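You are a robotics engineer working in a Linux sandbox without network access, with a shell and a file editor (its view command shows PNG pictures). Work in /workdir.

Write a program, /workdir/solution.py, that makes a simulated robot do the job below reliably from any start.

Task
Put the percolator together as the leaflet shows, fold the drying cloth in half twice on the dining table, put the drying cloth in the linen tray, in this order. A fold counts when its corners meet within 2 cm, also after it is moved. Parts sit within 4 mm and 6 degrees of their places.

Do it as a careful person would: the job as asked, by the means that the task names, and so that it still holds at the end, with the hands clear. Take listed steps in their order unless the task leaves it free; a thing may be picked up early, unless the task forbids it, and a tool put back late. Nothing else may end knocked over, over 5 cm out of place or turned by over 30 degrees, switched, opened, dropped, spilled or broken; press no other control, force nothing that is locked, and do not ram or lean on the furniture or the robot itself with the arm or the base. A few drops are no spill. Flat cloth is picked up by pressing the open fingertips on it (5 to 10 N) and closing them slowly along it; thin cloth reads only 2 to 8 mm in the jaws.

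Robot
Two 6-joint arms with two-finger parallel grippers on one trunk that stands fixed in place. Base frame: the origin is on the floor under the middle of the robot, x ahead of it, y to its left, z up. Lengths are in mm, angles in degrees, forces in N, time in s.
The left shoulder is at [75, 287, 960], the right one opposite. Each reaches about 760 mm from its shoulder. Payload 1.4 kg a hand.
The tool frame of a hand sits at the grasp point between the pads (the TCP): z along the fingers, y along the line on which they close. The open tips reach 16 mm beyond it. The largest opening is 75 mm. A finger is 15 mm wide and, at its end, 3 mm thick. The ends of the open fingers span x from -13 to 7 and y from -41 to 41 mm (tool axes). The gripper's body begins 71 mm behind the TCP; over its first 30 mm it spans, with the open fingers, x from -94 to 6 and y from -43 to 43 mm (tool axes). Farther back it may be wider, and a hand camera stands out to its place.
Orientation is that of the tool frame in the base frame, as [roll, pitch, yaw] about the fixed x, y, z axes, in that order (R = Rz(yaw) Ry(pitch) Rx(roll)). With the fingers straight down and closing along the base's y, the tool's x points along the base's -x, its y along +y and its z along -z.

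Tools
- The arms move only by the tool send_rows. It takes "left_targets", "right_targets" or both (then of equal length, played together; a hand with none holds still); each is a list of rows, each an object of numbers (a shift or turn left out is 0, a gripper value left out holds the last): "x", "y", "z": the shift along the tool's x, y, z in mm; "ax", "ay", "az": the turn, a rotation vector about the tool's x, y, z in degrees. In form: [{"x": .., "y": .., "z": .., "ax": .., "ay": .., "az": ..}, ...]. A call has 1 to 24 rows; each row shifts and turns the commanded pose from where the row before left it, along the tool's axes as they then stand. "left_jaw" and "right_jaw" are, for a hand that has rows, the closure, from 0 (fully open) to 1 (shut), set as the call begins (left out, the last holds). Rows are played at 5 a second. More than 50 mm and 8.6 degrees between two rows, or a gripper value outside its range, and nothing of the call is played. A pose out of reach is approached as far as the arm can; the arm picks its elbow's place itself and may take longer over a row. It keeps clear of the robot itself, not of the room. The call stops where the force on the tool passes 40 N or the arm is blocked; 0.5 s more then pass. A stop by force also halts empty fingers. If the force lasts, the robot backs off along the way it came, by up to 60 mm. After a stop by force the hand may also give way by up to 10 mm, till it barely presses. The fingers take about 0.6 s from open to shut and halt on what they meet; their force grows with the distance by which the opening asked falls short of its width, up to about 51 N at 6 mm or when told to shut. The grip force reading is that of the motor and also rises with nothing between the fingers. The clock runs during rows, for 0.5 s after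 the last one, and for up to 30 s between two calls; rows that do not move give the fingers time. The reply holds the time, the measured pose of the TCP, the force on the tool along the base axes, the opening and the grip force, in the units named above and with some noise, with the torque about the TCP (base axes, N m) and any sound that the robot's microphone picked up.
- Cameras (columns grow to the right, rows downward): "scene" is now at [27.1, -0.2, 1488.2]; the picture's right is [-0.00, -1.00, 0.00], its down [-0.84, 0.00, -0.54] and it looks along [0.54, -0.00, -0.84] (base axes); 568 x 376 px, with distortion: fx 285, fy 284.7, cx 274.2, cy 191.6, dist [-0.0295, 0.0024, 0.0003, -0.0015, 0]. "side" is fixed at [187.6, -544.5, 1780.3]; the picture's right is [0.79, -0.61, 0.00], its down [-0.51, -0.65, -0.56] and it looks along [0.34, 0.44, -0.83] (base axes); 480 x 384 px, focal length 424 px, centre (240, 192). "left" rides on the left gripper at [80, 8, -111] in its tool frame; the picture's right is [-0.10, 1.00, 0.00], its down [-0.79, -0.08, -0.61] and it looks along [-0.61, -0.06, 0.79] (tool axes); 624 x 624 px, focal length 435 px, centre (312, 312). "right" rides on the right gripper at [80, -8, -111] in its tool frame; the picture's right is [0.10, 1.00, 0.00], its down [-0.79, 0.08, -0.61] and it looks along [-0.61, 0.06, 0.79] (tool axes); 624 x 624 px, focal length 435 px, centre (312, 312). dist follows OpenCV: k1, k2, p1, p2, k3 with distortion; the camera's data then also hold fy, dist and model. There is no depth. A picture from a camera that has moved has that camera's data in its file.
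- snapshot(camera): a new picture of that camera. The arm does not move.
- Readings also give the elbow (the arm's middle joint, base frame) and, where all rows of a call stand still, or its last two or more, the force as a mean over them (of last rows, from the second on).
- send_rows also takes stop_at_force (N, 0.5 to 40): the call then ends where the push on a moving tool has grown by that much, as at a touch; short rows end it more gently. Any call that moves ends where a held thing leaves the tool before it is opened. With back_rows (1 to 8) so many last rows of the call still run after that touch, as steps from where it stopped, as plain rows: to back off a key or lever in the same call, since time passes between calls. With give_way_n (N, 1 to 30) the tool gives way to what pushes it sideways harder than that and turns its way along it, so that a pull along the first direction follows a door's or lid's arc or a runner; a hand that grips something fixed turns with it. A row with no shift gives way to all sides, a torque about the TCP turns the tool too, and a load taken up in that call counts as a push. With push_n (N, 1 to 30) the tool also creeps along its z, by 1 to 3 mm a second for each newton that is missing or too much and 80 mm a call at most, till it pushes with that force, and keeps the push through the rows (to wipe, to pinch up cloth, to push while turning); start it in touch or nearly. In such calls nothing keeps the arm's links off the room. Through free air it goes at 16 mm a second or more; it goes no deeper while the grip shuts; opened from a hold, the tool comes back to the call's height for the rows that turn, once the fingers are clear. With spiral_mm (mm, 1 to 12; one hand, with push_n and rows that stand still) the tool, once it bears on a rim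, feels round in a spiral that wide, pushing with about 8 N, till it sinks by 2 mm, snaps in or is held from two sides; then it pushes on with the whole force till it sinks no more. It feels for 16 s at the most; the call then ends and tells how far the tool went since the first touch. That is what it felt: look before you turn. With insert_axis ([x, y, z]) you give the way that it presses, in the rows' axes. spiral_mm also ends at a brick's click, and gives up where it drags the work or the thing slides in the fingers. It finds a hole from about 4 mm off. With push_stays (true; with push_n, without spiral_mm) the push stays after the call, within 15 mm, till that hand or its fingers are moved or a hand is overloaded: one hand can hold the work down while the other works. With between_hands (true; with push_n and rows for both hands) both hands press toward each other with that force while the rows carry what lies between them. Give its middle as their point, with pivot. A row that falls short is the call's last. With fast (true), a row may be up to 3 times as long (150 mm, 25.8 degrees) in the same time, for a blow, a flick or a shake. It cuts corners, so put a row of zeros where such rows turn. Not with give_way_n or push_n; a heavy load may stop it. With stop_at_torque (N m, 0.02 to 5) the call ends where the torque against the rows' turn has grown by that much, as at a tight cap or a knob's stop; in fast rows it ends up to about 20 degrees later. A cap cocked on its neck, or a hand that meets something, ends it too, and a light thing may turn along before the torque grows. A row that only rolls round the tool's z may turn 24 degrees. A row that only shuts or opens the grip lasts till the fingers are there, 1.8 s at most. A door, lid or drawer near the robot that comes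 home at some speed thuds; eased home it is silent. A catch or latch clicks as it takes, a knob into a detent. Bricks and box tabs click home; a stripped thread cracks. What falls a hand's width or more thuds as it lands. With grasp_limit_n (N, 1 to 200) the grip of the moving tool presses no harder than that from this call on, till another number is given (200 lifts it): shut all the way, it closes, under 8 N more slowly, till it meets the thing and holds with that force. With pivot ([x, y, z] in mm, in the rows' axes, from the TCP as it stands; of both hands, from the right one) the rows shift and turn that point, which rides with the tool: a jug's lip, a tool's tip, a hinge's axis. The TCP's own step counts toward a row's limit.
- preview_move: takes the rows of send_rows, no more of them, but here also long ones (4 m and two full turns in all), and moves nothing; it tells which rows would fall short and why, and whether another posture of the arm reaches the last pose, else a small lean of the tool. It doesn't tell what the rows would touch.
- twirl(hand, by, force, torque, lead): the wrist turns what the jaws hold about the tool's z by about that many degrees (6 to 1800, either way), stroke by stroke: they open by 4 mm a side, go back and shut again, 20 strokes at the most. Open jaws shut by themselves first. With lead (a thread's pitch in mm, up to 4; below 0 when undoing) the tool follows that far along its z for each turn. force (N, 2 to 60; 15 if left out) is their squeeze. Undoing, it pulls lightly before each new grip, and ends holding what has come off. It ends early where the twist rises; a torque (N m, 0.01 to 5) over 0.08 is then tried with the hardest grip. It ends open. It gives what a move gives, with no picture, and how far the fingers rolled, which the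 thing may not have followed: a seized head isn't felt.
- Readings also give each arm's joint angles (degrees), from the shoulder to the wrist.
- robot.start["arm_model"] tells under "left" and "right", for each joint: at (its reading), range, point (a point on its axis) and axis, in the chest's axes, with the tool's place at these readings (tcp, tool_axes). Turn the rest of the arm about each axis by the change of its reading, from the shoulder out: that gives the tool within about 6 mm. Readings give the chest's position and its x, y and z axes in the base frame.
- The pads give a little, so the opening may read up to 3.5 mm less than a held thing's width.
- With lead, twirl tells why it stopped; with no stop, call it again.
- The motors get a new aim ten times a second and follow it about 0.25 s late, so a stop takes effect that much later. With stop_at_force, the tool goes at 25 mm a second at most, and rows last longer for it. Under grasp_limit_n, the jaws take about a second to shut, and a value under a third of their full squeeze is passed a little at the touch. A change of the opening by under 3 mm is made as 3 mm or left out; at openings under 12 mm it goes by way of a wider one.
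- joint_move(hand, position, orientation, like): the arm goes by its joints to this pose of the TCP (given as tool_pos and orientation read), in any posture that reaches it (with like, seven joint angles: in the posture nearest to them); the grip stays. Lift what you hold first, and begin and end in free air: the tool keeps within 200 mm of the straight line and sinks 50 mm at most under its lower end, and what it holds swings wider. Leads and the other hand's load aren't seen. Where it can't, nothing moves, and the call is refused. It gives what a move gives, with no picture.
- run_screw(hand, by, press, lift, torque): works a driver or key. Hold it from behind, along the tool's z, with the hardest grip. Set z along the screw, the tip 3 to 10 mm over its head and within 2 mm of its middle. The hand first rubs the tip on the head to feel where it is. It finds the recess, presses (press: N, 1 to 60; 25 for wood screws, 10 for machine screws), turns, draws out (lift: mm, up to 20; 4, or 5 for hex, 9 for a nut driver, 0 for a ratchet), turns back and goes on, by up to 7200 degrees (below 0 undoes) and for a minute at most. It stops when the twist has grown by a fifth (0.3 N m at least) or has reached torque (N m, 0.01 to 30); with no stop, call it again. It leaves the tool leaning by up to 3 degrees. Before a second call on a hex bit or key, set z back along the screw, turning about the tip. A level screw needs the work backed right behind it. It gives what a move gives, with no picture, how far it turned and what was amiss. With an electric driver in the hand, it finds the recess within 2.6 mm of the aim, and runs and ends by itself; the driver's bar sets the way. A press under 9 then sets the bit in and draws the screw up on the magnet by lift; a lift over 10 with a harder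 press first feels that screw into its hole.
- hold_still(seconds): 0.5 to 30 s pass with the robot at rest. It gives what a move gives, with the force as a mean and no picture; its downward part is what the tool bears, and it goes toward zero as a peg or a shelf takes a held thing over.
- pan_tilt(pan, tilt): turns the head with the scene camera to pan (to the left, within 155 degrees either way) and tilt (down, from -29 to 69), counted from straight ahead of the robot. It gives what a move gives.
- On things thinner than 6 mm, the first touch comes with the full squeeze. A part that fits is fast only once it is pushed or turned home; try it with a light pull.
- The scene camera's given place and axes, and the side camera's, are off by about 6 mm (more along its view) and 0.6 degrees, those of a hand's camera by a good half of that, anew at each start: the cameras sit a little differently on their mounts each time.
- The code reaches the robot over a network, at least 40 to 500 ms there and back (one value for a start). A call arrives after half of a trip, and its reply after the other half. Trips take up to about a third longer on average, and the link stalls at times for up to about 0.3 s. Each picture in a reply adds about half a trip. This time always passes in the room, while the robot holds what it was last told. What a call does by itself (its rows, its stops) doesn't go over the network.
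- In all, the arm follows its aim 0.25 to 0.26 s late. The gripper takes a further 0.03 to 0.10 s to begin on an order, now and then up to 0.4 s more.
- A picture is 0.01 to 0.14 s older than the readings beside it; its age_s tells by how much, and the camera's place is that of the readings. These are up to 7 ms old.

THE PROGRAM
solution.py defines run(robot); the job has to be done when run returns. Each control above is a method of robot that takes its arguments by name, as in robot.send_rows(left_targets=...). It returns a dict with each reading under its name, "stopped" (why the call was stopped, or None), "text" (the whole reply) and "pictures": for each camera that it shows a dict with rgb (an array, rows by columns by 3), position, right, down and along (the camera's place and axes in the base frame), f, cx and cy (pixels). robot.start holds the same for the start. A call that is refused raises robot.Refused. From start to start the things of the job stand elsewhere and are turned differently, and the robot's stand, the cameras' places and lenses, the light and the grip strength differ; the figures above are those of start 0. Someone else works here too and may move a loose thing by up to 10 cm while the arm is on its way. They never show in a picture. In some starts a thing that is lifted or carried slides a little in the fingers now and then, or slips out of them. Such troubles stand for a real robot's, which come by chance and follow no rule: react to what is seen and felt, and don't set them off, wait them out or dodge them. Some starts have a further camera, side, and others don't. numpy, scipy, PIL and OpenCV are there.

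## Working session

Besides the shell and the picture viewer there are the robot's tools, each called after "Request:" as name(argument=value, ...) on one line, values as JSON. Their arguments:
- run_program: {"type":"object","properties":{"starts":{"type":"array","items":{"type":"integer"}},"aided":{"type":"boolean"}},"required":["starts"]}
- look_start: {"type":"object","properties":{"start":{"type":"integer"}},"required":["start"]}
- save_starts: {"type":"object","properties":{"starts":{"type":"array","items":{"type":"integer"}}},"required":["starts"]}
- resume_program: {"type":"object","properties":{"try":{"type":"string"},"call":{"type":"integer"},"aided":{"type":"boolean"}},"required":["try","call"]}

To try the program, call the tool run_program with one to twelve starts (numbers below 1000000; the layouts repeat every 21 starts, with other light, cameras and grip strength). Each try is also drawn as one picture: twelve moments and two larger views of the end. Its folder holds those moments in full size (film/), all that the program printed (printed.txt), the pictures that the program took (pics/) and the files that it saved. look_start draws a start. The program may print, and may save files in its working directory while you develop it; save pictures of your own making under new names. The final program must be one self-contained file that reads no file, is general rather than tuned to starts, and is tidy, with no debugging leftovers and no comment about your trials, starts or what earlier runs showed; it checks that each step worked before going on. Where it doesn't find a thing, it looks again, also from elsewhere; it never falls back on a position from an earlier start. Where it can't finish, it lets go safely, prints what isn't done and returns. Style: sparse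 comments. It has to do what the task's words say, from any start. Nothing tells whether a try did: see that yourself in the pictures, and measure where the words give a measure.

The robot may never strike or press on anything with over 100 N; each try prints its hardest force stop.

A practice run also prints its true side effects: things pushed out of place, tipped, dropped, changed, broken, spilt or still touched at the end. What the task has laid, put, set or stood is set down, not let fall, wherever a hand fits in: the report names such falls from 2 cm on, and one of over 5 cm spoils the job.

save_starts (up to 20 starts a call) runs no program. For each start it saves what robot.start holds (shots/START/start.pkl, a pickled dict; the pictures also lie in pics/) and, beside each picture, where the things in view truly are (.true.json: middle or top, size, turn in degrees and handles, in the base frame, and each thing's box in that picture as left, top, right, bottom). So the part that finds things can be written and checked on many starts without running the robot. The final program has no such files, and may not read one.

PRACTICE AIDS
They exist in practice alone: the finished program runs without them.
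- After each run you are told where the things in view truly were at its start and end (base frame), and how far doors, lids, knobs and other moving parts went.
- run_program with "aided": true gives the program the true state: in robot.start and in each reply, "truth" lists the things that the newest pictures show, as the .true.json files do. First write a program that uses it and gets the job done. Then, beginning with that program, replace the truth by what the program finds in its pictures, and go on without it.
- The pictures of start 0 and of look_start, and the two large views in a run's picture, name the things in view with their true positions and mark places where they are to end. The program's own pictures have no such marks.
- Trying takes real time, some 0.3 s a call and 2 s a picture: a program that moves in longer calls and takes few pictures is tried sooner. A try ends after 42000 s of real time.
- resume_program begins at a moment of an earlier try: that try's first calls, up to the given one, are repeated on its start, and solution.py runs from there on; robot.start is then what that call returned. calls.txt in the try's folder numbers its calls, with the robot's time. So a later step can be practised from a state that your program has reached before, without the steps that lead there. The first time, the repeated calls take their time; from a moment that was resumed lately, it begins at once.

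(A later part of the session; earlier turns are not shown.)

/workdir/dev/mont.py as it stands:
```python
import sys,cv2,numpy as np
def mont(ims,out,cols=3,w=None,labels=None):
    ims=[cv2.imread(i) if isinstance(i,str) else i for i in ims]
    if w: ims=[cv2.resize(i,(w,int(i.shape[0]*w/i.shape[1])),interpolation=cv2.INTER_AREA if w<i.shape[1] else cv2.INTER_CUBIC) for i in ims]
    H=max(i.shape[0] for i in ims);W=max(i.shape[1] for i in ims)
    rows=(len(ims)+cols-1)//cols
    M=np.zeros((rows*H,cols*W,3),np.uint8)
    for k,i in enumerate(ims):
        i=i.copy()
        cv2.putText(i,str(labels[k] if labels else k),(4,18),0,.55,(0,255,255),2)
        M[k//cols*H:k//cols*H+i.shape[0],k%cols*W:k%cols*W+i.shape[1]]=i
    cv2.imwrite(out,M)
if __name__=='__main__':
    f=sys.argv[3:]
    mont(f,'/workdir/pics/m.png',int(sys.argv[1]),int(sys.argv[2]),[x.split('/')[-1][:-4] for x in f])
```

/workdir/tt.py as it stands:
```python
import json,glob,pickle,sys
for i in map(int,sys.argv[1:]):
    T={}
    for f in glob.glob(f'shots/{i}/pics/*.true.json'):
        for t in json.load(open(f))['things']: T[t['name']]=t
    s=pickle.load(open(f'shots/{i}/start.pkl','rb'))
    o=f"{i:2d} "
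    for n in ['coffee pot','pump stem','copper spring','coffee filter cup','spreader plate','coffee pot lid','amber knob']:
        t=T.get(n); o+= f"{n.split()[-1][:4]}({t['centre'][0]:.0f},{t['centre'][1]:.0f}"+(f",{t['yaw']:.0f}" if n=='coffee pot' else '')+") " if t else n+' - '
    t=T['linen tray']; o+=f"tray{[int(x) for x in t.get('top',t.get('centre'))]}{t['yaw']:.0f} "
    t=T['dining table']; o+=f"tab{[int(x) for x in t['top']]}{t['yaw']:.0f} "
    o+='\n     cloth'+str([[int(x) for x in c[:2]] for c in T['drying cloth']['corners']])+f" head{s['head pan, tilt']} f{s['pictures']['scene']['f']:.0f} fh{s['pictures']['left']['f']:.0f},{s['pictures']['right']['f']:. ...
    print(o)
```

```bash
cd /workdir && cat dev/src/f_assemble.py
```

```text
# Per part: the height of the fingertips on it and its width there; the heights of its foot over the table where it
# meets what takes it and where it is seated; what takes it, and its play there.
Step = namedtuple("Step", "grip width entry seat taker play")
STEPS = {
    "stem": Step(106.0, 9.6, 115.0, 4.0, "pot", 1.7),
    "spring": Step(6.0, 17.2, 135.0, 55.0, "stem", 0.7),
    "cup": Step(27.0, 58.0, 135.0, 75.0, "stem", 0.35),
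    "plate": Step(5.5, 22.0, 135.0, 115.0, "stem", 0.35),
    "lid": Step(35.0, 29.0, 115.0, 108.0, "pot", 1.2),
    "knob": Step(10.5, 29.7, 153.6, 145.4, "lid", 0.5),
}
PITCHES = np.arange(0.0, 61.0, 5.0)
SWINGS = np.arange(-100.0, 101.0, 10.0)


def grip_place(name, foot, R):
    return foot + (STEPS[name].grip + 0.35 * jaw_gap(name) * np.abs(R[..., 2:, 1])) * UP - 15 * R[..., 2]


def jaw_gap(name):
    return min(STEPS[name].width + 20, 75)


def held_pitch(part):
    return np.abs(PITCHES - np.arccos(-part.frame[2, 2]) / DEG).argmin()


class Assembler(Finder):
    """Stacks the parts in the pot with the right hand."""

    def stances(self, name, foot, lifts, width, wanted, skip, lean=0.0):
        """For every pitch: the cost and the tool axes of the best stance to hold a part on a plumb line over foot."""
        arm, yaws = self.right, heading(foot - self.right.base) + SWINGS
        R = rot(level(yaws) * lean * DEG) @ facing(yaws, PITCHES[:, None])
        q, miss = arm.solve(grip_place(name, foot + np.reshape(lifts, (-1, 1, 1, 1)) * UP, R), R)
        gap = self.room.clearance(arm, q, width, skip, load=False, table=20).min(0)
        cramped = np.maximum(6 - np.minimum(q - arm.limits[0], arm.limits[1] - q).min((0, -1)) / DEG, 0)
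        cost = (40 * np.square(np.maximum(1 - gap / wanted, 0)) + 100 * (gap < 2) + 200 * (miss.max(0) > 0.5)
                + 1.5 * cramped + 0.05 * np.abs(SWINGS) + 0.4 * abs(lean))
        self.gaps = gap[np.arange(len(PITCHES)), cost.argmin(1)]  #D
        return cost.min(1), R[np.arange(len(PITCHES)), cost.argmin(1)]

    def pick_stances(self, part, foot, leans=(0,)):
        skip = self.stack() + [part] if foot[2] > TABLE + 20 else [part]
        costs, axes = (np.array(column) for column in zip(*(
            self.stances(part.name, foot, (0, 15, 40), jaw_gap(part.name), 14, skip, lean) for lean in leans)))
        return costs.min(0), axes[costs.argmin(0), np.arange(len(PITCHES))]

    def fit_stances(self, part):
        _, width, entry, seat, _, _ = STEPS[part.name]
        lifts = (seat + 12 * (part.name == "spring"), entry, max(entry, 135) + 22)
        return self.stances(part.name, self.parts["pot"].at(), lifts, width + 5, 6, [part] + [p for p in self.stack() if p.seated])

    def plan(self, part):
        """Tool axes for taking the part and for putting it, and the spot for a change of grip where one is needed."""
        pick_cost, pick_R = self.pick_stances(part, part.at(), (0, -12, 12, -24, 24) if part.name == "spring" else (0,))
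        fit_cost, fit_R = self.fit_stances(part)
        fit_cost = fit_cost + 0.25 * np.abs(PITCHES - 10)
        k = (pick_cost + fit_cost).argmin()
        best = pick_cost[k] + fit_cost[k] - 20, pick_R[k], fit_R[k], None
        LOG("plan", PITCHES[k], pick_cost[k], fit_cost[k])  #D
        if pick_cost[k] + fit_cost[k] > (pick_cost + 0.1 * PITCHES).min() + fit_cost.min() + 20:
            for spot in self.free_spots(part):
                spot_cost, spot_R = self.pick_stances(part, spot)
                costs = pick_cost + spot_cost + 0.1 * PITCHES + (spot_cost + fit_cost).min()
                k = costs.argmin()
                if costs[k] < best[0]:
                    best = costs[k], pick_R[k], spot_R[k], spot
                    LOG("plan staged", PITCHES[k], pick_cost[k], spot_cost[k], costs[k], spot)  #D
        if best[0] > 190:
            raise Trouble(f"the {part.name} is out of reach")
        return best[1:]

    def free_spots(self, part, count=8):
        """Bare spots of the table, between the places where things have stood."""
        spots = np.array([a + t * (b - a) for a, b in itertools.permutations(self.first_places, 2) for t in (0, 0.2, 0.4)])
        cloth = np.vstack([self.scene.cloth()[::5], [0, 0, 0]])
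        room = np.minimum(self.room.distance(spots + 15 * UP, [part]), norm(spots[:, None] - cloth).min(1) + 30)
        merit = np.minimum(room - part.shape.radius, 70) - 0.3 * np.abs(norm((spots - self.right.base)[:, :2]) - 430).clip(70)
        merit[room < part.shape.radius + 25] = -np.inf
        for _ in range(count):
            if merit.max() > -np.inf:
                spot = spots[merit.argmax()]
                merit[norm(spots - spot) < 35] = -np.inf
                yield spot

    def sight(self, part):
        """Look at a part that is about to be taken, which must still be where it was."""
        before = part.at()
        self.belief.loosen([part.name], [1.5, 1.5, 0, 0, 0])
        if (self.scan(self.view("right"), part).get(part.name) or 0) < MATCH:
            part.sure = False
        if not part.sure or norm(part.at() - before) > 15:
            raise Trouble(f"the {part.name} is not where it was")

    def pick(self, part, R):
        arm, name = self.right, part.name
        self.jaws(arm, jaw_gap(name))
        self.travel(arm, grip_place(name, part.at() + 42 * UP, R), R)
        for lift in (16, 0):
            self.sight(part)
            self.glide(arm, grip_place(name, part.at() + lift * UP, R), R, 12)
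        self.sight(part)
        self.settle(arm, grip_place(name, part.at(), R), R)
        LOG("miss", (arm.pose()[0] - grip_place(name, part.at(), R)) @ rot(UP * heading(R[:, 1]) * DEG - UP * np.pi / 2))  #D
        self.jaws(arm, 0, rest=8, grasp_limit_n=25)
        LOG("width", arm.width, self.reply["right_grip_force"])  #D
        if not -4.5 < arm.width - STEPS[name].width < 2:
            part.sure = False
            raise Trouble(f"the jaws missed the {name}")
        part.attach(arm)
        arm.load = part
        self.nudge(arm, 30 * UP, step=12)
        self.check(part, first=True)

    def check(self, part, first=False):
        """Measure how the part sits in the hand; tells whether the pot is where it was."""
        arm, belief = self.right, self.belief
        if arm.width < STEPS[part.name].width - 6:
            raise Trouble(f"the {part.name} slipped out")
        view, saved = self.view("right"), belief.save()
        tilts = np.array([0.7, 1] if part.name in ("spring", "knob") else [1.5, 3]) * DEG
        for slid, spread in enumerate(([1 if first else 0.5, 0.7, 0.8, *tilts], [1.5, 1, 5, *(3 * tilts)])):
            belief.reset(part.name, part.hold, spread)
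            match, hold = track(view, [part], self.covers(view))[part.name], belief[part.name].copy()
            belief.restore(saved)
            belief.reset(part.name, hold, np.zeros(5))
            if match is None or match > 0.6:
                break
        if (first or slid) and (match or 0) > MATCH:
            if slid: LOG("SLID", part.hold, hold)  #D
            part.hold = hold
        matches = self.follow_stack(view)
        SHOW(self, view, self.stack() + [part], dict(matches, **{part.name: match}))  #D
        LOG("   off", *self.offset(part), "tilt", part.pose()[1][:2, 2] / DEG, "F", arm.force[2], "hand", hold[:3], hold[3:] / DEG)  #D
        return (matches["pot"] or 0) > MATCH

    def follow_stack(self, view):
        """Fit the pot and the parts in it, which may have shifted within their play."""
        for spread in (0.3, 4.0):
            self.belief.loosen(["pot"], [spread, spread, 0, 0, 0])
            for part in (part for part in self.stack() if part.seated):
                step, shift = STEPS[part.name], 0.7 * self.belief[part.name][:2]
                part.put(np.r_[shift, step.seat - (STEPS[step.taker].seat if step.taker in STEPS else 0)], step.play, part.carrier)
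            matches = self.follow(view, self.stack())
            if matches["pot"] is None or matches["pot"] > MATCH:
                break
        return matches

    def goal(self, part, height):
        """Where on the axis of what takes this part its foot would be at this height over the table."""
        p, R = self.parts[STEPS[part.name].taker].pose()
        return p + R[:, 2] * (TABLE + height - p[2])

    def offset(self, part):
        foot = part.at()
        return (foot - self.goal(part, foot[2] - TABLE))[:2], foot[2] - TABLE

    def steer(self, part, place, hop=True, **options):
        """Bring the held part's foot to a place, upright. A hop leaves the joints' friction alike each time."""
        (foot, R), (tool, tool_R) = part.pose(), self.right.pose()
        turn = np.cross(R[:, 2], UP)
        turn *= hop and norm(turn) > 0.8 * DEG
        via = [7 * UP + 3 * tool_R[:, 1], 3 * UP, 1 * UP] if hop else []
        return self.nudge(self.right, place + rot(turn) @ (tool - foot) - tool, turn, 12, via, rest=2, **options)

    def insert(self, part, bias):
        """Line the part up just over its seat's mouth and lower it; tells whether it went in."""
        entry, arm = STEPS[part.name].entry, self.right
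        for k in range(6):
            self.steer(part, self.goal(part, entry + 2.5 + 3 * (k == 0)) + bias)
            self.check(part)
            offset, height = self.offset(part)
            if norm(offset - bias[:2]) < (0.4 if part.name == "knob" else 0.7) and height < entry + 6:
                break
        self.nudge(arm, (entry - 7 - height) * UP, step=2.5, rest=2)
        self.check(part)
        return self.offset(part)[1] < entry - 3.5

    def lower(self, part, seat):
        """Lower the held part till it bears; gives the height that it has reached."""
        height, stalls = self.offset(part)[1], 0
        while height > seat + 0.3 and stalls < 2:
            target = max(seat - 2.5, height - 25)
            centred = part.name in ("stem", "cup", "lid") and seat > 0 and height < 118 and not stalls
            place = self.parts["pot"].at() if centred else part.at()
            self.steer(part, np.r_[place[:2], TABLE + target], hop=False, stop_at_force=12)
            self.check(part)
            height, before = self.offset(part)[1], height
            stalls += before - height < 1 or height < seat + 1.5
        return height

    def centre(self, cup):
        """By its tube, the cup draws the stem to the middle of the pot."""
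        self.lower(cup, STEPS["cup"].seat + 11)
        for _ in range(4):
            shift = (self.parts["pot"].at() - cup.at()) * [1, 1, 0]
            if norm(shift) > 1.2:
                self.nudge(self.right, shift, rest=2)
                self.check(cup)

    def let_go(self, part, rise):
        self.jaws(self.right, min(STEPS[part.name].width + 7, 75), rest=5)
        self.right.load = None
        part.put(part.at() * [1, 1, 0] + TABLE * UP, 1.5)
        self.nudge(self.right, rise * UP, step=15)

    def set_down(self, part, spot, R):
        arm = self.right
        self.travel(arm, grip_place(part.name, spot + 25 * UP, R), R)
        self.check(part)
        self.steer(part, spot + 12 * UP)
        self.lower(part, 0.0)
        self.let_go(part, 42)

    def fit(self, part, R):
        arm, entry, seat = self.right, STEPS[part.name].entry, STEPS[part.name].seat
        for attempt in range(3):
            self.travel(arm, grip_place(part.name, self.parts["pot"].at(max(entry, 135) + 22), R), R)
            if self.check(part):
                break
            LOG("POT LOST")  #D
            self.locate(self.parts["pot"])
            cost, R = (column[held_pitch(part)] for column in self.fit_stances(part))
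            if cost > 60 or attempt == 2:
                raise Trouble("the pot is not where it was")
        ahead, aside = np.cross(R[:, 1], UP), R[:, 1]
        for x, y in ((0, 0), (0, 0), (1, 0), (-1, 0), (0, 1), (0, -1), (2, 0), (-2, 0), (1, 1), (-1, -1), (1, -1), (-1, 1), (3, 0), (-3, 0)):
            LOG("try", x, y)  #D
            if self.insert(part, (0.7 if part.name == "knob" else 1.3) * (x * ahead + y * aside)):
                if part.name == "cup":
                    self.centre(part)
                if self.lower(part, seat + 13 * (part.name == "spring")) < seat + (18 if part.name == "spring" else 3):
                    self.let_go(part, max(entry - seat + 25, 40))
                    return self.confirm(part)
            self.nudge(arm, (entry + 3 - self.offset(part)[1] + np.clip(arm.p[2] - arm.aim[0][2], 0, 20)) * UP, step=12)
            self.check(part)
        raise Trouble(f"the {part.name} does not go in")

    def confirm(self, part):
        """Look whether a part that was let go has stayed on its seat."""
        part.put(np.zeros(3), 1, self.parts[STEPS[part.name].taker])
        for swing in (None, 30, -30):
            view = self.view("right") if swing is None else self.lookout(self.right, part.at(), swing, 130)
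            matches = self.follow_stack(view)
            SHOW(self, view, self.stack(), matches)  #D
            if (matches[part.name] or 0) > MATCH or not self.in_plain_sight(view, part):
                return
        part.put(part.at() * [1, 1, 0] + TABLE * UP, 20)
        part.known = part.sure = False
        raise Trouble(f"the {part.name} has not stayed in its place")

    def mount(self, part):
        """Take a part to its seat, or to a spot where it can be taken better."""
        for thing in (self.parts["pot"], part):
            if not thing.sure:
                self.locate(thing)
        pick_R, put_R, spot = self.plan(part)
        self.pick(part, pick_R)
        if spot is None:
            self.fit(part, put_R)
        else:
            self.set_down(part, spot, put_R)

    def recover(self, part):
        """After a mishap: rise clear, and end with an empty hand."""
        arm = self.right
        if arm.load and arm.width < STEPS[part.name].width - 6:
            arm.load, part.sure = None, False
            part.put(part.at() * [1, 1, 0] + TABLE * UP, 20)
        elif not arm.load:
            self.jaws(arm, max(arm.width, jaw_gap(part.name)))
        self.nudge(arm, np.clip(TABLE + 180 - arm.pose()[0][2], 10, 110) * UP, step=15)
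        if arm.load:
            self.locate(self.parts["pot"])
            k = held_pitch(part)
            choices = [(cost[k], R[k], spot) for spot in self.free_spots(part, 4) for cost, R in [self.pick_stances(part, spot)]]
            if choices:
                _, R, spot = min(choices, key=lambda choice: choice[0])
                self.set_down(part, spot, R)

    def assemble(self):
        for part in (self.parts[name] for name in STEPS):
            for _ in range(7):
                if not part.seated:
                    KEEP(self, part.name)  #D
                    try:
                        self.mount(part)
                    except Trouble as trouble:
                        LOG("TROUBLE", trouble)  #D
                        self.recover(part)
            if not part.seated:
                raise Trouble(f"the {part.name} is not in its place")
            LOG("SEATED", part.name, part.at() - self.parts["pot"].at(), TRUE(part.name, "pot"))  #D
```

```bash
cd /workdir && cat dev/x_cl.py; echo ------; cat dev/x21.py; echo -----; cat dev/x22_good.py; echo -----; cat dev/x24.py; echo ----; cat dev/x32.py; cat dev/build.py
```

```text
def cl(robot,tag=''):
    T=truth(robot); c=T.get('drying cloth',{}); C=np.array(c.get('own_corners',np.zeros((4,3))),float); LOG('CLOTH',tag,C.astype(int).tolist(),c.get('lies_open'),c.get('top_z'))
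    if 'side' in START[0]['pictures']: robot.snapshot(camera='side')
    return C
def both(j,goals,step=25,**kw):
    paths={a:between(a.aim,a.reading_for(g[0]-16*g[1][:,2],g[1]),step) for a,g in goals.items()}; n=max(map(len,paths.values()))
    return j.play({a:[(a.aim[0]+(paths[a][-1][0]-a.aim[0])*k/n,rot(rotvec(paths[a][-1][1]@a.aim[1].T)*k/n)@a.aim[1]) for k in range(1,n+1)] for a in goals},**kw)
def tip(a): p,R=a.pose(); return p+16*R[:,2]
def pinch(j,a,at,R,w=30,F=7,G=30):
    j.jaws(a,w); j.travel(a,at+30*UP-16*R[:,2],R)
    j.glide(a,at+8*UP-16*R[:,2],R,10); j.settle(a,at+8*UP-16*R[:,2],R)
    ax=list(map(float,-UP@a.pose()[1]))
    j.play({a:[]},10,push_n=F,insert_axis=ax,push_stays=True); j.view(a.side)
    pass
    j.jaws(a,0,rest=8,push_n=F,insert_axis=ax,grasp_limit_n=G); j.view(a.side)
    LOG('shut',a.side,'w',w,'F',F,tip(a)-at,'WIDTH',a.width,a.force); a.aim=a.p,a.R
def park(j):
    j.travel(j.left,np.array([250,430,1000.]),facing(30,5)); j.travel(j.right,np.array([250,-400,1000.]),facing(0,10))
def prep(robot):
    START[0]=robot.start; j=Assembler(robot); T=aided(j,robot); L,Rr=j.left,j.right
    for a in(L,Rr): j.calibrate(a,(75,40))
    j.travel(Rr,np.array([300,-300,1000.]),facing(0,10)); j.look(Rr)
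    j.travel(Rr,np.array([250,-400,1000.]),facing(0,10)); j.look(Rr)
    j.travel(L,np.array([330,-20,950.]),facing(-60,15)); j.look(L)
    j.travel(L,np.array([340,0,900.]),facing(-70,25)); j.look(L)
    park(j); return j,T
import pickle,types
def keep(j,robot,name):
    pickle.dump((START[0],j.belief.mean,j.belief.cov,j.belief.index,j.room.leaflet,j.room.wall,j.room.pot_yaw,{n:p.known for n,p in j.parts.items()}),open(name+'.pkl','wb'))
    r=robot.hold_still(seconds=0.5); LOG('KEEP',name,r['time']); print('KEEP',name,r['time'])
START=[None]
def again(robot,path):
    s,m,c,i,leaf,wall,py,kn=pickle.load(open(path,'rb')); START[0]=s
    j=Assembler(types.SimpleNamespace(start=s)); j.robot=robot; j.belief.mean,j.belief.cov,j.belief.index=m,c,i; j.room.leaflet,j.room.wall,j.room.pot_yaw=leaf,wall,py
    for n in kn: j.parts[n].known=kn[n]
    j.busy=[]; j.take(robot.hold_still(seconds=0.5))
    for a in j.arms.values(): a.aim=a.p,a.R
    return j
def fold1(j,robot,C):
    L,Rr=j.left,j.right
    C=C[np.argsort(C[:,0])]; near=C[:2][np.argsort(C[:2,1])]; far=C[2:][np.argsort(C[2:,1])]
    mid=(near+far)/2; ey=unit(mid[1]-mid[0]); ex=np.cross(ey,UP); yaw=heading(ex)
    R={L:facing(yaw-90,0),Rr:facing(yaw+90,-10)}; at={L:mid[1]-65*ey,Rr:mid[0]+65*ey}
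    for a in(L,Rr): pinch(j,a,at[a],R[a],50)
    at={a:np.r_[tip(a)[:2],751] for a in at}
    for dx,dz in((0,70),(0,150),(70,150),(50,115),(10,75),(-30,35),(-62,8)):
        both(j,{a:(at[a]+dx*ex+dz*UP,R[a]) for a in at})
    j.play({L:[],Rr:[]},5,left_jaw=.7,right_jaw=.7)
    j.play({a:between(a.aim,(a.aim[0]+60*UP,a.aim[1]),20) for a in at}); park(j); return cl(robot,'fold 1')
def unpinch(j,a,w):
    ax=list(map(float,-UP@a.pose()[1]))
    j.jaws(a,w,rest=6,push_n=4,insert_axis=ax); j.nudge(a,35*UP)
def sweep(j,a,edge,inward,R0,depth,gap,layers,F=7,G=50,pics=True):
    """edge-push: inner finger fixed"""
    def pose(w):
        h=1.2*layers; roll=min(np.arctan2(h,w+3),12*DEG); R=rot(np.cross(inward,UP)*roll)@R0
        return np.r_[edge[:2],750]+inward*(depth-w/2*np.cos(roll))+UP*(w/2+1.5)*np.sin(roll)-16*R[:,2],R
    w=depth+gap; j.jaws(a,w); p,R=pose(w); j.travel(a,p+35*UP,R); j.glide(a,p+10*UP,R,10); j.settle(a,p+10*UP,R)
    ax=lambda: list(map(float,-UP@a.pose()[1]))
    j.play({a:[]},10,push_n=F,insert_axis=ax(),push_stays=True); j.view(a.side); LOG('  pressed',a.pose()[0]-p,a.force)
    ws=list(np.linspace(w,14,int((w-14)/7)+2)[1:])+[0]
    for k,w in enumerate(ws):
        p,R=pose(max(w,2*layers)); now=a.pose(); a.aim=a.p,a.R; d=p-now[0]; d[2]=0
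        j.play({a:between(a.aim,(a.p+d,R@now[1].T@a.R),4)},1 if w else 5,push_n=F,insert_axis=ax(),push_stays=True,grasp_limit_n=G,**{a.side+'_jaw':float(1-w/75)})
        LOG('  step',w,a.width,a.pose()[0]-p,a.force,j.reply['time'])
        if pics and (k%2==1 or w==0): j.view(a.side)
    a.aim=a.p,a.R
import json
def nextpar():
    q=json.load(open('/workdir/dev/queue.json')); json.dump(q[1:] or q,open('/workdir/dev/queue.json','w')); LOG('PAR',str(q[0])); return q[0]
def spread(C): return round(max(norm(a-b) for a in C for b in C))
def fold1(j,robot,C,w=50,inset=65,pull=3,roll=30):
    L,Rr=j.left,j.right
    C=C[np.argsort(C[:,0])]; near=C[:2][np.argsort(C[:2,1])]; far=C[2:][np.argsort(C[2:,1])]
    mid=(near+far)/2; ey=unit(mid[1]-mid[0]); ex=np.cross(ey,UP); yaw=heading(ex)
    R={L:facing(yaw-90,0),Rr:facing(yaw+90,-10)}; at={L:mid[1]-inset*ey,Rr:mid[0]+inset*ey}
    for a in(L,Rr): pinch(j,a,at[a],R[a],w)
    at={a:np.r_[tip(a)[:2],751]+pull*ey*-a.mirror for a in at}; x0=490-mid[:,0].mean()
    for dx,dz,r in((0,70,0),(0,140,roll/2),(x0,140,roll),(x0-70,105,roll),(x0-170,8,roll)):
        both(j,{a:(at[a]+dx*ex+dz*UP,rot(-ey*r*DEG)@R[a]) for a in at}); cl(robot,(dx,dz)); LOG(tip(L),tip(Rr),L.force,Rr.force)
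    j.play({L:[],Rr:[]},5,left_jaw=.75,right_jaw=.75)
    j.play({a:between(a.aim,(a.aim[0]+50*UP-30*ex,a.aim[1]),20) for a in at}); park(j); return cl(robot,'fold 1')
def lay2(j,robot,R,ex,ey,tag='fold 2'):
    L=j.left; m=np.r_[tip(L)[:2],751]; y0=-60-m[1]
    for dy,dz,roll in((0,100,0),(0,200,20),(y0,200,35),(y0+110,150,35),(y0+190,70,35),(y0+260,10,35)):
        Rk=rot(-ex*roll*DEG)@R; both(j,{L:(m+dy*ey+dz*UP,Rk)})
        if dz in(200,150) and roll==35: C=cl(robot,('HANG',dz,L.width,*tip(L).round()))
    j.jaws(L,22,rest=5); j.nudge(L,40*UP+30*ey); park(j); C=cl(robot,tag); LOG('RESULT',spread(C),(C-C.mean(0))[:,:2].round().astype(int).tolist()); return C
def rub(j,robot,a,at,R,moves,F=7,w=0):
    j.jaws(a,w); j.travel(a,at+30*UP-16*R[:,2],R); j.glide(a,at+10*UP-16*R[:,2],R,10)
    ax=lambda: list(map(float,-UP@a.pose()[1]))
    j.play({a:[]},10,push_n=F,insert_axis=ax(),push_stays=True); C0=cl(robot,('pressed',*tip(a).round(1)))
    for d in moves:
        t=tip(a); j.nudge(a,d,step=5,push_n=F,insert_axis=ax(),push_stays=True); C=np.array(truth(robot)['drying cloth']['own_corners'])
        LOG('RUB',F,(tip(a)-t).round(),(C-C0)[:,:2].astype(int).tolist(),a.force); C0=C; j.view(a.side)
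    j.nudge(a,40*UP)
def lean_for(a,t,R0,toward,most=50):
    """least lean (wrist away from `toward`) that reaches tip t"""
    for r in range(0,most+1,5):
        R=rot(np.cross(toward,UP)*r*DEG)@R0
        if a.solve(t-16*R[:,2],R)[1]<.5: return r
    return most
def result(j,robot,tag='end'):
    park(j); C=cl(robot,tag); LOG('RESULT',spread(C),(C-C.mean(0))[:,:2].round().astype(int).tolist(),C[:,2].astype(int).tolist()); return C
def corners(robot): return np.array(truth(robot)['drying cloth']['own_corners'],float)
def rel(robot,tag,o,ex,ey):
    C=corners(robot); D=C-o; LOG('STEP',tag,'x',(D@ex).round().astype(int),'y',(D@ey).round().astype(int),'z',C[:,2].astype(int)-750); return C
def pics(j,*c):
    for n in c: j.robot.snapshot(camera=n)
def fold1o(j,robot,C,w=62,inset=50,pull=3,roll=15,edge=345,extra=0):
    L,Rr=j.left,j.right
    C=C[np.argsort(C[:,0])]; near=C[:2][np.argsort(C[:2,1])]; far=C[2:][np.argsort(C[2:,1])]
    mid=(near+far)/2; ey=unit(mid[1]-mid[0]); ex=np.cross(ey,UP); yaw=heading(ex)
    R={L:facing(yaw-90,0),Rr:facing(yaw+90,0)}; at={L:mid[1]-inset*ey,Rr:mid[0]+inset*ey}
    for a in(L,Rr): pinch(j,a,at[a],R[a],w)
    at={a:np.r_[tip(a)[:2],751]+pull*ey*-a.mirror for a in at}; x0=edge-47-mid[:,0].mean()
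    for dx,dz,r in((0,70,0),(0,140,0),(x0,140,roll),(x0+70,105,roll),(x0+170+extra,8,roll)):
        both(j,{a:(at[a]+dx*ex+dz*UP,rot(ey*r*DEG)@R[a]) for a in at}); rel(robot,(dx,dz),tip(L),ex,ey)
    j.play({L:[],Rr:[]},5,left_jaw=.75,right_jaw=.75)
    j.play({a:between(a.aim,(a.aim[0]+50*UP+10*ex,a.aim[1]),20) for a in at}); park(j); return cl(robot,'fold 1')
def to(j,a,t,R,step=20,**k): return j.glide(a,t-16*R[:,2],R,step,**k)
def fine(j,a,t,R): j.settle(a,t-16*R[:,2],R)
def shift(j,a,d,step=8,**k): return j.play({a:between(a.aim,(a.aim[0]+d,a.aim[1]),step)},**k)
def J(a,w): return {a.side+'_jaw':float(np.clip(1-w/75,0,1))}
def hump(j,a,at,R,w0=74,w1=34,depth=10):
    j.jaws(a,w0); j.travel(a,at+35*UP-16*R[:,2],R); to(j,a,at+8*UP,R,10); fine(j,a,at+8*UP,R)
    shift(j,a,-(8+depth)*UP,5,rest=2); LOG('STEP pressed',(tip(a)-at).round(1),a.force)
    for w in np.linspace(w0,w1,4)[1:]: j.jaws(a,w,rest=3)
    LOG('STEP humped',(tip(a)-at).round(1),a.force,a.width); t=tip(a)
    shift(j,a,(depth+3)*UP,5); shift(j,a,45*UP,15,**J(a,w1+10)); return t
def edgehold(j,a,edge,inward,R,depth=25,gap=14,press=8,G=40,steps=3):
    w=depth+gap; at=np.r_[edge[:2],750]+inward*(depth-w/2); j.jaws(a,w)
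    j.travel(a,at+45*UP-16*R[:,2],R); to(j,a,at+24*UP,R,10); fine(j,a,at+24*UP,R); pics(j,a.side)
    shift(j,a,-(24+press)*UP,6,rest=2); LOG('STEP edge',(tip(a)-at).round(1),a.force)
    for k in range(1,steps+1):
        shift(j,a,inward*w/2/steps,4,rest=2 if k<steps else 6,grasp_limit_n=G,**J(a,w*(1-k/steps)))
    LOG('STEP edge shut',(tip(a)-at).round(1),a.force,a.width); pics(j,a.side)
def pair(j,holds,R,c0,c,turn,extra={},step=25,**kw):
    Z=rot(UP*turn*DEG); return both(j,{a:(c+Z@(holds[a]-c0),Z@extra.get(a,EYE)@R[a]) for a in holds},step,**kw)
def summary(C,turn=0):
    D=(C-C.mean(0))@rot(UP*turn*DEG); return spread(C),D[:,:2].round().astype(int).tolist(),(C[:,2]-750).astype(int).tolist()
def edgehold(j,a,edge,inward,R0,depth=25,gap=12,h=3.5,press=10,G=40,steps=3,cap=15,slide=1.):
    w0=depth+gap; e=np.r_[edge[:2],750]
    def pose(w):
        roll=min(np.arctan2(h,w+3),cap*DEG); R=rot(np.cross(inward,UP)*roll)@R0
        return e+inward*(depth-w0/2+slide*(w0-w)/2)+UP*(w/2+1.5)*np.sin(roll)-16*R[:,2],R
    j.jaws(a,w0); p,R=pose(w0); j.travel(a,p+45*UP,R); j.glide(a,p+20*UP,R,10); j.settle(a,p+20*UP,R)
    shift(j,a,-(20+press)*UP,6,rest=2); LOG('STEP edge',h,(a.pose()[0]-p).round(1),a.force); pics(j,a.side)
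    for k in range(1,steps+1):
        w=w0*(1-k/steps); p1,R1=pose(max(w,3))
        j.play({a:between(a.aim,(a.aim[0]+p1-p,R1@R.T@a.aim[1]),3)},2 if k<steps else 6,grasp_limit_n=G,**J(a,w)); p,R=p1,R1
        if k==2: pics(j,a.side)
    LOG('STEP edge shut',(a.pose()[0]-p).round(1),a.force,'WIDTH',a.width)
def frame(robot):
    C=corners(robot); r,l=C[:2].mean(0),C[2:].mean(0); ey=unit((l-r)*[1,1,0]); ex=np.cross(ey,UP); M=(r+l)/2; M[2]=750
    return M,ex,ey,heading(ex)
def pinch2(j,a,at,R,w=45,depth=14,G=40):
    j.jaws(a,w); j.travel(a,at+40*UP-16*R[:,2],R); to(j,a,at+18*UP,R,10); fine(j,a,at+18*UP,R)
    shift(j,a,-(18+depth)*UP,6,rest=2); LOG('STEP pressed',(tip(a)-at).round(1),a.force)
    for x in(2*w/3,w/3): j.jaws(a,x,rest=2)
    j.jaws(a,0,rest=6,grasp_limit_n=G); LOG('STEP pinched',(tip(a)-at).round(1),a.force,'WIDTH',a.width)
def best_pitch(a,t,yaw,ps=(0,8,16,24,32,40)):
    for p in ps:
        R=facing(yaw,p)
        if a.solve(t-16*R[:,2],R)[1]<.3 and a.solve(t+6*UP+8*unit((t-a.base)*[1,1,0])-16*R[:,2],R)[1]<.3: return p
    return ps[-1]
def fold1t(j,robot,C,turn=-20,w=62,inset=45,pull=3,edge=360,roll=0):
    L,Rr=j.left,j.right
    C=C[np.argsort(C[:,0])]; near=C[:2][np.argsort(C[:2,1])]; far=C[2:][np.argsort(C[2:,1])]
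    mid=(near+far)/2; ey=unit(mid[1]-mid[0]); ex=np.cross(ey,UP); yaw=heading(ex)
    R={L:facing(yaw-90,0),Rr:facing(yaw+90,0)}; at={L:mid[1]-inset*ey,Rr:mid[0]+inset*ey}
    for a in(L,Rr): pinch2(j,a,at[a],R[a],w,depth=16)
    at={a:np.r_[tip(a)[:2],750]+pull*ey*-a.mirror for a in at}; c0=(at[L]+at[Rr])/2
    d=level(turn); E=np.array([edge,c0[1],750]); t=turn-yaw
    for c,k in((c0+70*UP,0),(c0+140*UP,0),(E-47*d+140*UP,t),(E+23*d+105*UP,t),(E+123*d+9*UP,t)):
        Z=rot(UP*k*DEG); goals={}
        for a in at:
            p=c+Z@(at[a]-c0); y=yaw+k+90*a.mirror; goals[a]=(p,facing(y,best_pitch(a,p,y)))
        both(j,goals); rel(robot,(*(c-c0).round(),),tip(L),Z@ex,Z@ey)
    j.play({L:[],Rr:[]},5,left_jaw=.75,right_jaw=.75)
    j.play({a:between(a.aim,(a.aim[0]+50*UP,a.aim[1]),20) for a in at}); park(j); return cl(robot,'fold 1')
def neck(j,a,at,yaw,T=35,w=74,depth=14,G=40,strokes=(),look=True,go=True):
    R=facing(yaw,T,180); d=level(yaw); t=at+5.5*np.cos(T*DEG)*d+5.5*np.sin(T*DEG)*UP
    if go: j.jaws(a,w); j.travel(a,t+40*UP-16*R[:,2],R)
    for k,w1 in enumerate(list(strokes)+[0]):
        to(j,a,t+14*UP,R,10); fine(j,a,t+14*UP,R); shift(j,a,-(14+depth)*UP,6,rest=2); LOG('STEP pressed',((tip(a)-t)@rot(UP*yaw*DEG)).round(1),a.force)
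        if look: pics(j,a.side)
        for x in np.linspace(w,max(w1,12),4)[1:]:
            j.jaws(a,x,rest=2)
        if look: pics(j,a.side)
        if w1: shift(j,a,(depth+8)*UP,6); j.jaws(a,w)
    j.jaws(a,0,rest=6,grasp_limit_n=G); LOG('STEP necked',((tip(a)-t)@rot(UP*yaw*DEG)).round(1),a.force,'WIDTH',a.width)
    if look: pics(j,a.side)
    return R
def teal_points(j,cam,z=752):
    v=j.view(cam); r,g,b=np.moveaxis(cv2.GaussianBlur(v.rgb,(0,0),1).astype(float),-1,0)
    m=cv2.morphologyEx(np.uint8(((g-r)/(g+r+20)>.17)&(g>.75*b)),cv2.MORPH_OPEN,np.ones((3,3)))
    return v.cast(np.argwhere(m)[:,::-1].astype(float),z)
def edge_at(j,cam,M,ex,ey,ys,far=False,z=752):
    D=teal_points(j,cam,z)-M; x,y=D@ex,D@ey
    return [np.percentile(x[(abs(y-k)<4)&(abs(x-(125 if far else 20))<60)],99.7 if far else .3) for k in ys]
def layout(j,at,R,c0,path,robot,ex,ey,leans={},step=25,pic=()):
    for n,(c,t,k) in enumerate(path):
        pair(j,at,R,c0,c,t,{a:rot(-ex*k[a]*DEG) for a in k},step); Z=rot(UP*t*DEG); a,b=at
        rel(robot,(*(c-c0).round(),a.width,b.width,*((tip(a)-tip(b))@Z@np.array([ex,ey,UP]).T).round()),tip(b),Z@ex,Z@ey)
        if n in pic: pics(j,'side')
    return Z@ex,Z@ey
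def crel(robot,tag,turn=0):
    t=truth(robot)['drying cloth']; C=np.array(t['own_corners'],float); LOG('STEP',tag,*summary(C,turn),C.mean(0).round(),t.get('lies_open'),t.get('top_z')); return C
def reach(j,a,t,yaw,step=30,lean=0):
    R=facing(yaw,0); out=unit((t-a.base)*[1,1,0])
    for p in range(0,61,5):
        Q=rot(np.cross(out,UP)*p*DEG)@R
        if a.solve(t+8*out-16*Q[:,2],Q)[1]<.3: break
    return to(j,a,t,Q,step)
def poses(j,a,ps,step=25,**kw):
    path=[a.aim]
    for t,R in ps: path+=between(path[-1],a.reading_for(t-16*R[:,2],R),step)
    return j.play({a:path[1:]},**kw)
def flip(j,robot,a,A,B,yaw,T,ex,ey,slack=.9,hi=65,M=None,pic=True):
    mid=(A+B)/2; r=norm(B-A)/2
    def pose(th):
        s=np.sin(th*DEG); return mid+(A-mid)*np.cos(th*DEG)+UP*r*slack*s,facing(yaw,T+(hi-T)*s,th-90)
    for ths in((15,30,45),(60,75,90),(105,120,135),(150,160)):
        poses(j,a,[pose(t) for t in ths]); rel(robot,('flip',ths[-1],a.width),M,ex,ey)
        if pic: pics(j,'side')
def fold1h(j,robot,C,turn=0,w=62,inset=45,pull=3,edge=360,dy=0):
    L,Rr=j.left,j.right
    C=C[np.argsort(C[:,0])]; near=C[:2][np.argsort(C[:2,1])]; far=C[2:][np.argsort(C[2:,1])]
    mid=(near+far)/2; ey=unit(mid[1]-mid[0]); ex=np.cross(ey,UP); yaw=heading(ex)
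    R={L:facing(yaw-90,0),Rr:facing(yaw+90,0)}; at={L:mid[1]-inset*ey,Rr:mid[0]+inset*ey}
    for a in(L,Rr): pinch2(j,a,at[a],R[a],w,depth=16)
    at={a:np.r_[tip(a)[:2],750]+pull*ey*-a.mirror for a in at}; c0=(at[L]+at[Rr])/2
    d=level(turn); E=np.array([edge,c0[1]+dy,750]); t=turn-yaw
    for c,k in((c0+70*UP,0),(c0+140*UP,0),(E-47*d+140*UP,t),(E+23*d+105*UP,t),(E+123*d+9*UP,t)):
        Z=rot(UP*k*DEG); goals={}
        for a in at:
            p=c+Z@(at[a]-c0); y=yaw+k+90*a.mirror; goals[a]=(p,facing(y,best_pitch(a,p,y)))
        both(j,goals)
    j.jaws(Rr,19,rest=5); shift(j,Rr,50*UP,20); j.travel(Rr,np.array([250,-400,1000.]),facing(0,10))
def lean(a,t,yaw,extra=8):
    R=facing(yaw,0); out=unit((t-a.base)*[1,1,0]); Q=rot(np.multiply.outer(np.arange(0,61,3.),np.cross(out,UP))*DEG)@R
    miss=a.solve(t+extra*out-16*Q[...,2],Q)[1]; return t,Q[np.argmin(np.maximum(miss,.3))]
def rail(t,yaw,pitch,spin,w):
    return t+w/2*(np.cos(pitch*DEG)*level(yaw)+np.sin(pitch*DEG)*UP),facing(yaw,pitch,spin)
def goto(j,a,t,R): j.travel(a,t-16*R[:,2],R)
def railclose(j,a,t,yaw,pitch,spin,w,n=4,rise=0,G=40):
    for k in range(1,n+1):
        x=w*(1-k/n); poses(j,a,[rail(t+rise*UP*k/n,yaw,pitch,spin,max(x,3))],rest=1 if k<n else 6,grasp_limit_n=G,**J(a,x))
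def fold1n(j,robot,C,w=62,inset=45,pull=3,crease=345,dy=30):
    L,Rr=j.left,j.right
    C=C[np.argsort(C[:,0])]; near=C[:2][np.argsort(C[:2,1])]; far=C[2:][np.argsort(C[2:,1])]
    mid=(near+far)/2; ey=unit(mid[1]-mid[0]); ex=np.cross(ey,UP); yaw=heading(ex)
    at={L:mid[1]-inset*ey,Rr:mid[0]+inset*ey}
    for a in(L,Rr): pinch2(j,a,at[a],facing(yaw+90,0),w,depth=16)
    at={a:np.r_[tip(a)[:2],750]+pull*ey*-a.mirror for a in at}; c0=(at[L]+at[Rr])/2
    d=EYE[0]; E=np.array([crease,c0[1]+dy,750])
    for c,k in((c0+70*UP,0),(c0+140*UP,0),(E+170*d+140*UP,-yaw),(E+100*d+105*UP,-yaw),(E+9*UP,-yaw)):
        Z=rot(UP*k*DEG); both(j,{a:lean(a,c+Z@(at[a]-c0),yaw+k+90) for a in at})
    j.jaws(Rr,19,rest=5); shift(j,Rr,50*UP,20); j.travel(Rr,np.array([250,-400,1000.]),facing(0,10))
------
def run(robot):
    j=again(robot,'/workdir/runs/013_start2/flat.pkl'); L=j.left; fold1n(j,robot,corners(robot)); M,ex,ey,yaw=frame(robot); rel(robot,('held',*M.round(),*tip(j.left).round()),M,ex,ey); keep(j,robot,'held'); pics(j,'side')
    t=np.r_[tip(L)[:2],750]
    for x,y,z,w in [[10,0,100,80],[40,0,175,20],[70,-20,180,-50],[85,-40,175,-100]]:
        poses(j,L,[lean(L,t+[x,y,z],w)]); rel(robot,(x,y,z,w,L.width),np.r_[tip(L)[:2],750],EYE[0],EYE[1]); pics(j,'side')
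    keep(j,robot,'turned')
-----
def run(robot):
    j=again(robot,'/workdir/runs/079_start2/turned.pkl'); L,Rr=j.left,j.right
    C=corners(robot); O=np.r_[C[:2].mean(0)[:2],750]; Y=85; a=level(Y); b=level(Y+90); t=tip(L)
    poses(j,L,[(t+8*UP,facing(-100,20))]); C=rel(robot,'lean',O,a,b)
    H=C[2:].mean(0); R=facing(80,63); g=H+22*level(80)+17*UP; j.jaws(Rr,75)
    goto(j,Rr,g-90*level(80)+10*UP,R); to(j,Rr,g,R,10); fine(j,Rr,g,R); rel(robot,'in',O,a,b)
    j.jaws(Rr,30,rest=2); j.jaws(Rr,0,rest=6,grasp_limit_n=40); rel(robot,('clamped',Rr.width,*((tip(Rr)-O)@np.c_[a,b,UP]).round()),O,a,b); keep(j,robot,'clamped')
    F=facing(Y-22,90,-90)
    def pose(al,bl,zl,lp,lr,ar,br,zr,tau,sg):
        both(j,{L:(O+al*a+bl*b+zl*UP,rot(-a*lr*DEG)@facing(Y-180,lp)),Rr:(O+ar*a+br*b+zr*UP,rot((tau*b+sg*a)*DEG)@F)},20)
        C=rel(robot,(al,zl,L.width,Rr.width,round(norm(tip(L)-tip(Rr)))),O,a,b); pics(j,'left'); LOG('STEP in tool',((C[2:]-tip(Rr))@Rr.pose()[1]).round().tolist(),'R',((tip(Rr)-O)@np.c_[a,b,UP]).round(),'L',((tip(L)-O)@np.c_[a,b,UP]).round())
    pose(188,70,178,25,10,155,15,100,15,55)
    pose(180,85,165,30,10,150,15,105,35,0)
    pose(165,110,135,28,35,138,15,112,35,10)
    pose(110,115,100,28,45,82,15,88,35,20)
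    pose(65,115,50,28,45,36,15,42,35,22)
    pose(45,115,22,28,45,16,15,14,35,22); pics(j,'right')
    j.jaws(L,20,rest=5); shift(j,L,30*UP+15*b,15); poses(j,L,[(O+110*a+40*b+110*UP,rot(-a*10*DEG)@facing(Y-180,20))]); rel(robot,'L off',O,a,b); pics(j,'left')
    j.jaws(Rr,12,rest=5); shift(j,Rr,-40*level(62)+3*UP,8); rel(robot,'R off',O,a,b); shift(j,Rr,80*UP-10*a,20); poses(j,L,[lean(L,O+20*a+70*b+130*UP,Y-180)]);  pics(j,'left'); crel(robot,'RESULT',Y-90)
-----
def pin(j,a,at,R,depth=8):
    j.jaws(a,0); goto(j,a,at+40*UP,R); to(j,a,at+20*UP,R,10); fine(j,a,at+20*UP,R); shift(j,a,-(20+depth)*UP,6,rest=2); LOG('STEP pin',(tip(a)-at).round(),a.force)
def run(robot):
    j=again(robot,'/workdir/runs/081_start2/quarter.pkl'); L,Rr=j.left,j.right; P=nextpar(); Y=87
    C=crel(robot,'start',Y-90); V=lambda x,y,z=0: np.array([x,y,750.+z]); T=V(417,411); tx=level(-9); a=level(Y); b=level(Y+90); p=P['p']; w=P['w']; h=Y-180; O=V(437,-18)
    E=V(415,179,0)+P['b']*b; j.jaws(L,w); goto(j,L,*rail(E+20*a+50*UP,h,p,-90,w))
    pin(j,Rr,O+P['pa']*a+P['pb']*b+4*UP,facing(60,35))
    poses(j,L,[rail(E+20*a+8*UP,h,p,-90,w)],10); fine(j,L,*rail(E+20*a+8*UP,h,p,-90,w)); E=E-P['z']*UP
    poses(j,L,[rail(E+20*a,h,p,-90,w)],4); pics(j,'left')
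    for d in (10,25,P['d']):
        poses(j,L,[rail(E-d*a,h,p,-90,w)],5); crel(robot,('in',*(tip(L)-rail(E-d*a,h,p,-90,w)[0]).round(),*L.force),Y-90); pics(j,'left')
    E=E-d*a
    for x in (32,24,16,8,0):
        poses(j,L,[rail(E-a*P['s']*(1-x/32)+P['rise']*UP*(1-x/32),h,p,-90,max(x,3))],rest=1 if x else 6,grasp_limit_n=40,**J(L,x))
    crel(robot,('held',L.width),Y-90); pics(j,'left'); t=tip(L); shift(j,Rr,60*UP-20*a,15);  crel(robot,'unpinned',Y-90); j.travel(Rr,np.array([250,-400,1000.]),facing(0,10))
    poses(j,L,[(t+80*UP-15*a,facing(h,45,-90)),(t+230*UP-90*a,facing(h,30,-90))]); crel(robot,'hang',Y-90)
    A=T+8*UP+95*tx; poses(j,L,[(A+230*UP,facing(-9,45,-90))]); crel(robot,'hang',81)
    for s,k in((10,170),(75,105),(185,12)): poses(j,L,[(A-s*tx+k*UP,facing(-9,35,-90))]); crel(robot,(s,k),81)
    j.jaws(L,20,rest=5); shift(j,L,30*UP-25*tx,15); shift(j,L,70*UP,15); poses(j,L,[lean(L,T+170*UP-20*tx,-9)]); pics(j,'left'); crel(robot,'RESULT',81)
----


def run(robot):
    j=Assembler(robot)
    try:
        j.survey()
        for n,p in j.parts.items(): LOG('SURVEY',n,p.at()[:2],TRUE(n))
        LOG('SURVEY',j.room.pot_yaw,_T.get('pot',{}).get('yaw'))
        j.assemble(); j.park(j.right); KEEP(j,'assembled'); j.view('scene')
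    except Trouble as e: print('GAVE UP',e); LOG('GAVE UP',e)
import glob,sys,re
fs=sorted(glob.glob('/workdir/dev/src/[a-y]_*.py')); final='final' in sys.argv
s=''.join(open(f).read() for f in fs)+''.join(open(f).read() for f in sys.argv[1:] if f!='final')
if final: s=''.join(l for l in s.splitlines(True) if not l.rstrip().endswith('#D'))
compile(s,'solution.py','exec'); open('/workdir/solution.py','w').write(s); print(len(s.splitlines()),'lines')
```

```bash
cd /workdir && cat dev/p13.py dev/fr.py dev/p2.py dev/lib.py; python3 tt.py 0 1 2 | head -60; ls runs | tail -30; ls shots | head -30
```

```text
from p2 import *
acc={}
u,w=np.meshgrid(np.arange(230,-230,-.5),np.arange(170,-170,-.5))
for s in STARTS:
    j,view,T=calibrated(s); F=frames(s)[1]; C=np.array(T['cloth']['corners'] if 'corners' in T['cloth'] else [v for k,v in T['cloth'].items() if 'corner' in k][0],float)
    c=C.mean(0); ey=unit(C[2]+C[3]-C[0]-C[1]); ey[2]=0; ex=np.cross(ey,UP)
    if s==STARTS[0]: print((C-c)@np.c_[ex,ey],[f[0] for f in F])
    P=c+w[...,None]*ex+u[...,None]*ey
    for k in range(len(F)):
        if 1<=k<=6: continue
        v=view(k); track(v,[j.parts[n] for n in('pot','lid','cup','plate','stem','knob') if j.parts[n].known],j.covers(v))
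        if v.name=='left': continue
        px=v.project(P); ok=v.shows(px)&(sample(v.free(),px)>.9)&(norm(P-v.pose()[0])<(1200 if v.name=='scene' else 520))
        a=acc.setdefault(v.name,[0,0]); a[0]+=sample(v.rgb,px,cv2.INTER_CUBIC)*ok[...,None].astype(float); a[1]+=ok[...,None]*1.
ims=[]
for n,(a,b) in acc.items():
    im=np.uint8(a/np.maximum(b,1))[...,::-1].copy(); np.save(f'/tmp/avg_{n}.npy',im)
    cv2.rectangle(im,(460-402,340-281),(460+402,340+281),(0,0,255),1); cv2.line(im,(0,340),(920,340),(0,0,255),1); ims.append(im)
mont(ims,'/workdir/pics/m.png',2,690)
import pickle,glob,types,sys
exec(open('/workdir/dev/lib.py').read())
NAMES={'coffee pot':'pot','pump stem':'stem','copper spring':'spring','coffee filter cup':'cup','spreader plate':'plate','coffee pot lid':'lid','amber knob':'knob','drying cloth':'cloth','linen tray':'tray'}
def frames(s):
    start,F=pickle.load(open(glob.glob(f'/workdir/runs/*_start{s}/frames.pkl')[0],'rb')); T={}
    for f in F:
        for t in f[3]: T.setdefault(NAMES.get(t['name'],t['name']),{}).update(t)
    return start,F,T
STARTS=[int(d.split('start')[1].split('/')[0]) for d in sorted(glob.glob('/workdir/runs/*/frames.pkl'))]
from fr import *
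def calibrated(s):
    st,F,T=frames(s); j=Driver(types.SimpleNamespace(start=st)); j.busy=[]
    for n,p in j.parts.items():
        if n in T: p.put(np.r_[T[n]['centre'][:2],750],.7)
    def view(k):
        cam,rep,pic,_=F[k]; j.take(rep); return View(pic,cam,j.belief,j.arms.get(cam))
    for k in (1,2,3,4,5,6,9,7,8,10,11,0,13,14):
        v=view(k)
        if 1<=k<=6: track(v,[j.fingers[v.name]],[]); continue
        track(v,[j.parts[n] for n in('pot','lid','cup','plate','stem','knob','spring') if j.parts[n].known],j.covers(v))
    return j,view,T
if __name__=='__main__':
  ims=[]
  for s in (42,45,59):
    j,view,T=calibrated(s); print({k:{a:b for a,b in t.items() if a not in('box','name')} for k,t in T.items() if k not in SHAPES and k!='cloth'})
    for k in (0,12):
        v=view(k); t=T['tray']; c=np.r_[t['top'][:2],780]; R=rot(UP*(t['yaw']+90)*DEG)
        g=np.stack(np.meshgrid(np.arange(160,-160,-.5),np.arange(190,-190,-.5)),-1); P=c+g[...,1:]*R[:,0]+g[...,:1]*R[:,1]
        im=sample(v.rgb,v.project(P),cv2.INTER_CUBIC)[...,::-1].copy()
        for a,b in((105,135),(97,127)): 
            for x in(-1,1):
                for y in(-1,1): cv2.circle(im,(320+2*a*x,380+2*b*y),2,(0,0,255),-1)
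        ims.append(im)
  mont(ims,'/workdir/pics/m.png',3,520)
import glob,pickle,json,sys,time
for _f in sorted(glob.glob('/workdir/dev/src/[a-y]_*.py')): exec(compile(open(_f).read(),_f,'exec'))
sys.path.insert(0,'/workdir/dev')
from mont import mont
np.set_printoptions(suppress=True,precision=2,linewidth=170)
NAMES={'coffee pot':'pot','pump stem':'stem','copper spring':'spring','coffee filter cup':'cup','spreader plate':'plate','coffee pot lid':'lid','amber knob':'knob'}
def things(st):
    T={}
    for f in glob.glob(f'/workdir/shots/{st}/pics/*.true.json'):
        for t in json.load(open(f))['things']: T[NAMES.get(t['name'],t['name'])]=t
    return T
def start(st): return pickle.load(open(f'/workdir/shots/{st}/start.pkl','rb'))
def draw(view,bodies,covers,k=1):
    im=cv2.resize(view.rgb[...,::-1],None,fx=k,fy=k,interpolation=cv2.INTER_CUBIC)
    for b in bodies:
        o=Outline(view,b,covers if b.name!='fingers' else [])
        if len(o.points):
            for x in o.projected()[0]: cv2.circle(im,tuple(np.int32(((x+.5)*k-.5)*16)),10,(0,0,255),-1,shift=4)
    return im
def at(run,call,cls=None):
    """state just before a snapshot was processed, and its view"""
    d=glob.glob(f'/workdir/runs/{run}')[0]; st,cam,pic,T=_load(f'{d}/s{call:03d}.pkl'); cls=cls or globals().get('Job') or globals().get('Folder') or Assembler; j=cls.__new__(cls); vars(j).update(st)
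    for f in j.fingers.values(): f.__init__(f.arm)
    S=sorted(glob.glob(d+'/s[0-9]*.pkl')); P=[p for p in sorted(glob.glob(d+'/pics/*.png')) if '/000_' not in p][-len(S):]
    pic['rgb']=cv2.imread(P[S.index(f'{d}/s{call:03d}.pkl')])[...,::-1]; j.T=T
    return j,View(pic,cam,j.belief,j.arms.get(cam))
 0 pot(544,-252,20) stem(502,-402) spri(732,-223) cup(314,-327) plat(393,-233) lid(647,-412) knob(399,-338) tray[539, 421, 757]-98 tab[571, 30, 750]-90 
     cloth[[359, 247], [339, -155], [619, -165], [641, 237]] head[-0.2, 57.0] f285 fh435,435 [ 2.7100e+01 -2.0000e-01  1.4882e+03] []
 1 pot(507,-254,1) stem(470,-411) spri(635,-153) cup(356,-335) plat(315,-232) lid(706,-316) knob(565,-398) tray[465, 404, 757]-74 tab[571, 30, 750]-90 
     cloth[[309, 239], [295, -163], [576, -169], [591, 233]] head[-1.5, 59.1] f277 fh435,435 [  24.6   -1.9 1485.6] []
 2 pot(456,-267,-1) stem(338,-400) spri(645,-360) cup(234,-426) plat(266,-219) lid(470,-401) knob(236,-337) tray[417, 411, 757]-99 tab[471, 30, 750]-90 
     cloth[[517, 237], [235, 239], [226, -164], [508, -166]] head[-1.1, 61.0] f288 fh435,435 [ 2.2300e+01 -1.3000e+00  1.4832e+03] ['leaflet']
085_start2
086_start2
087_start42
087_start43
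087_start45
087_start46
087_start47
087_start50
087_start53
087_start59
088_start11
089_start3
090_start0
090_start3
090_start7
090_start8
091_start11
091_start12
091_start14
091_start5
091_start7
091_start8
092_start22
092_start23
092_start25
092_start27
092_start29
092_start30
092_start31
092_start37
0
1
10
11
12
13
14
15
16
17
18
19
2
20
21
22
23
24
25
26
27
28
29
3
30
31
32
33
34
35
```

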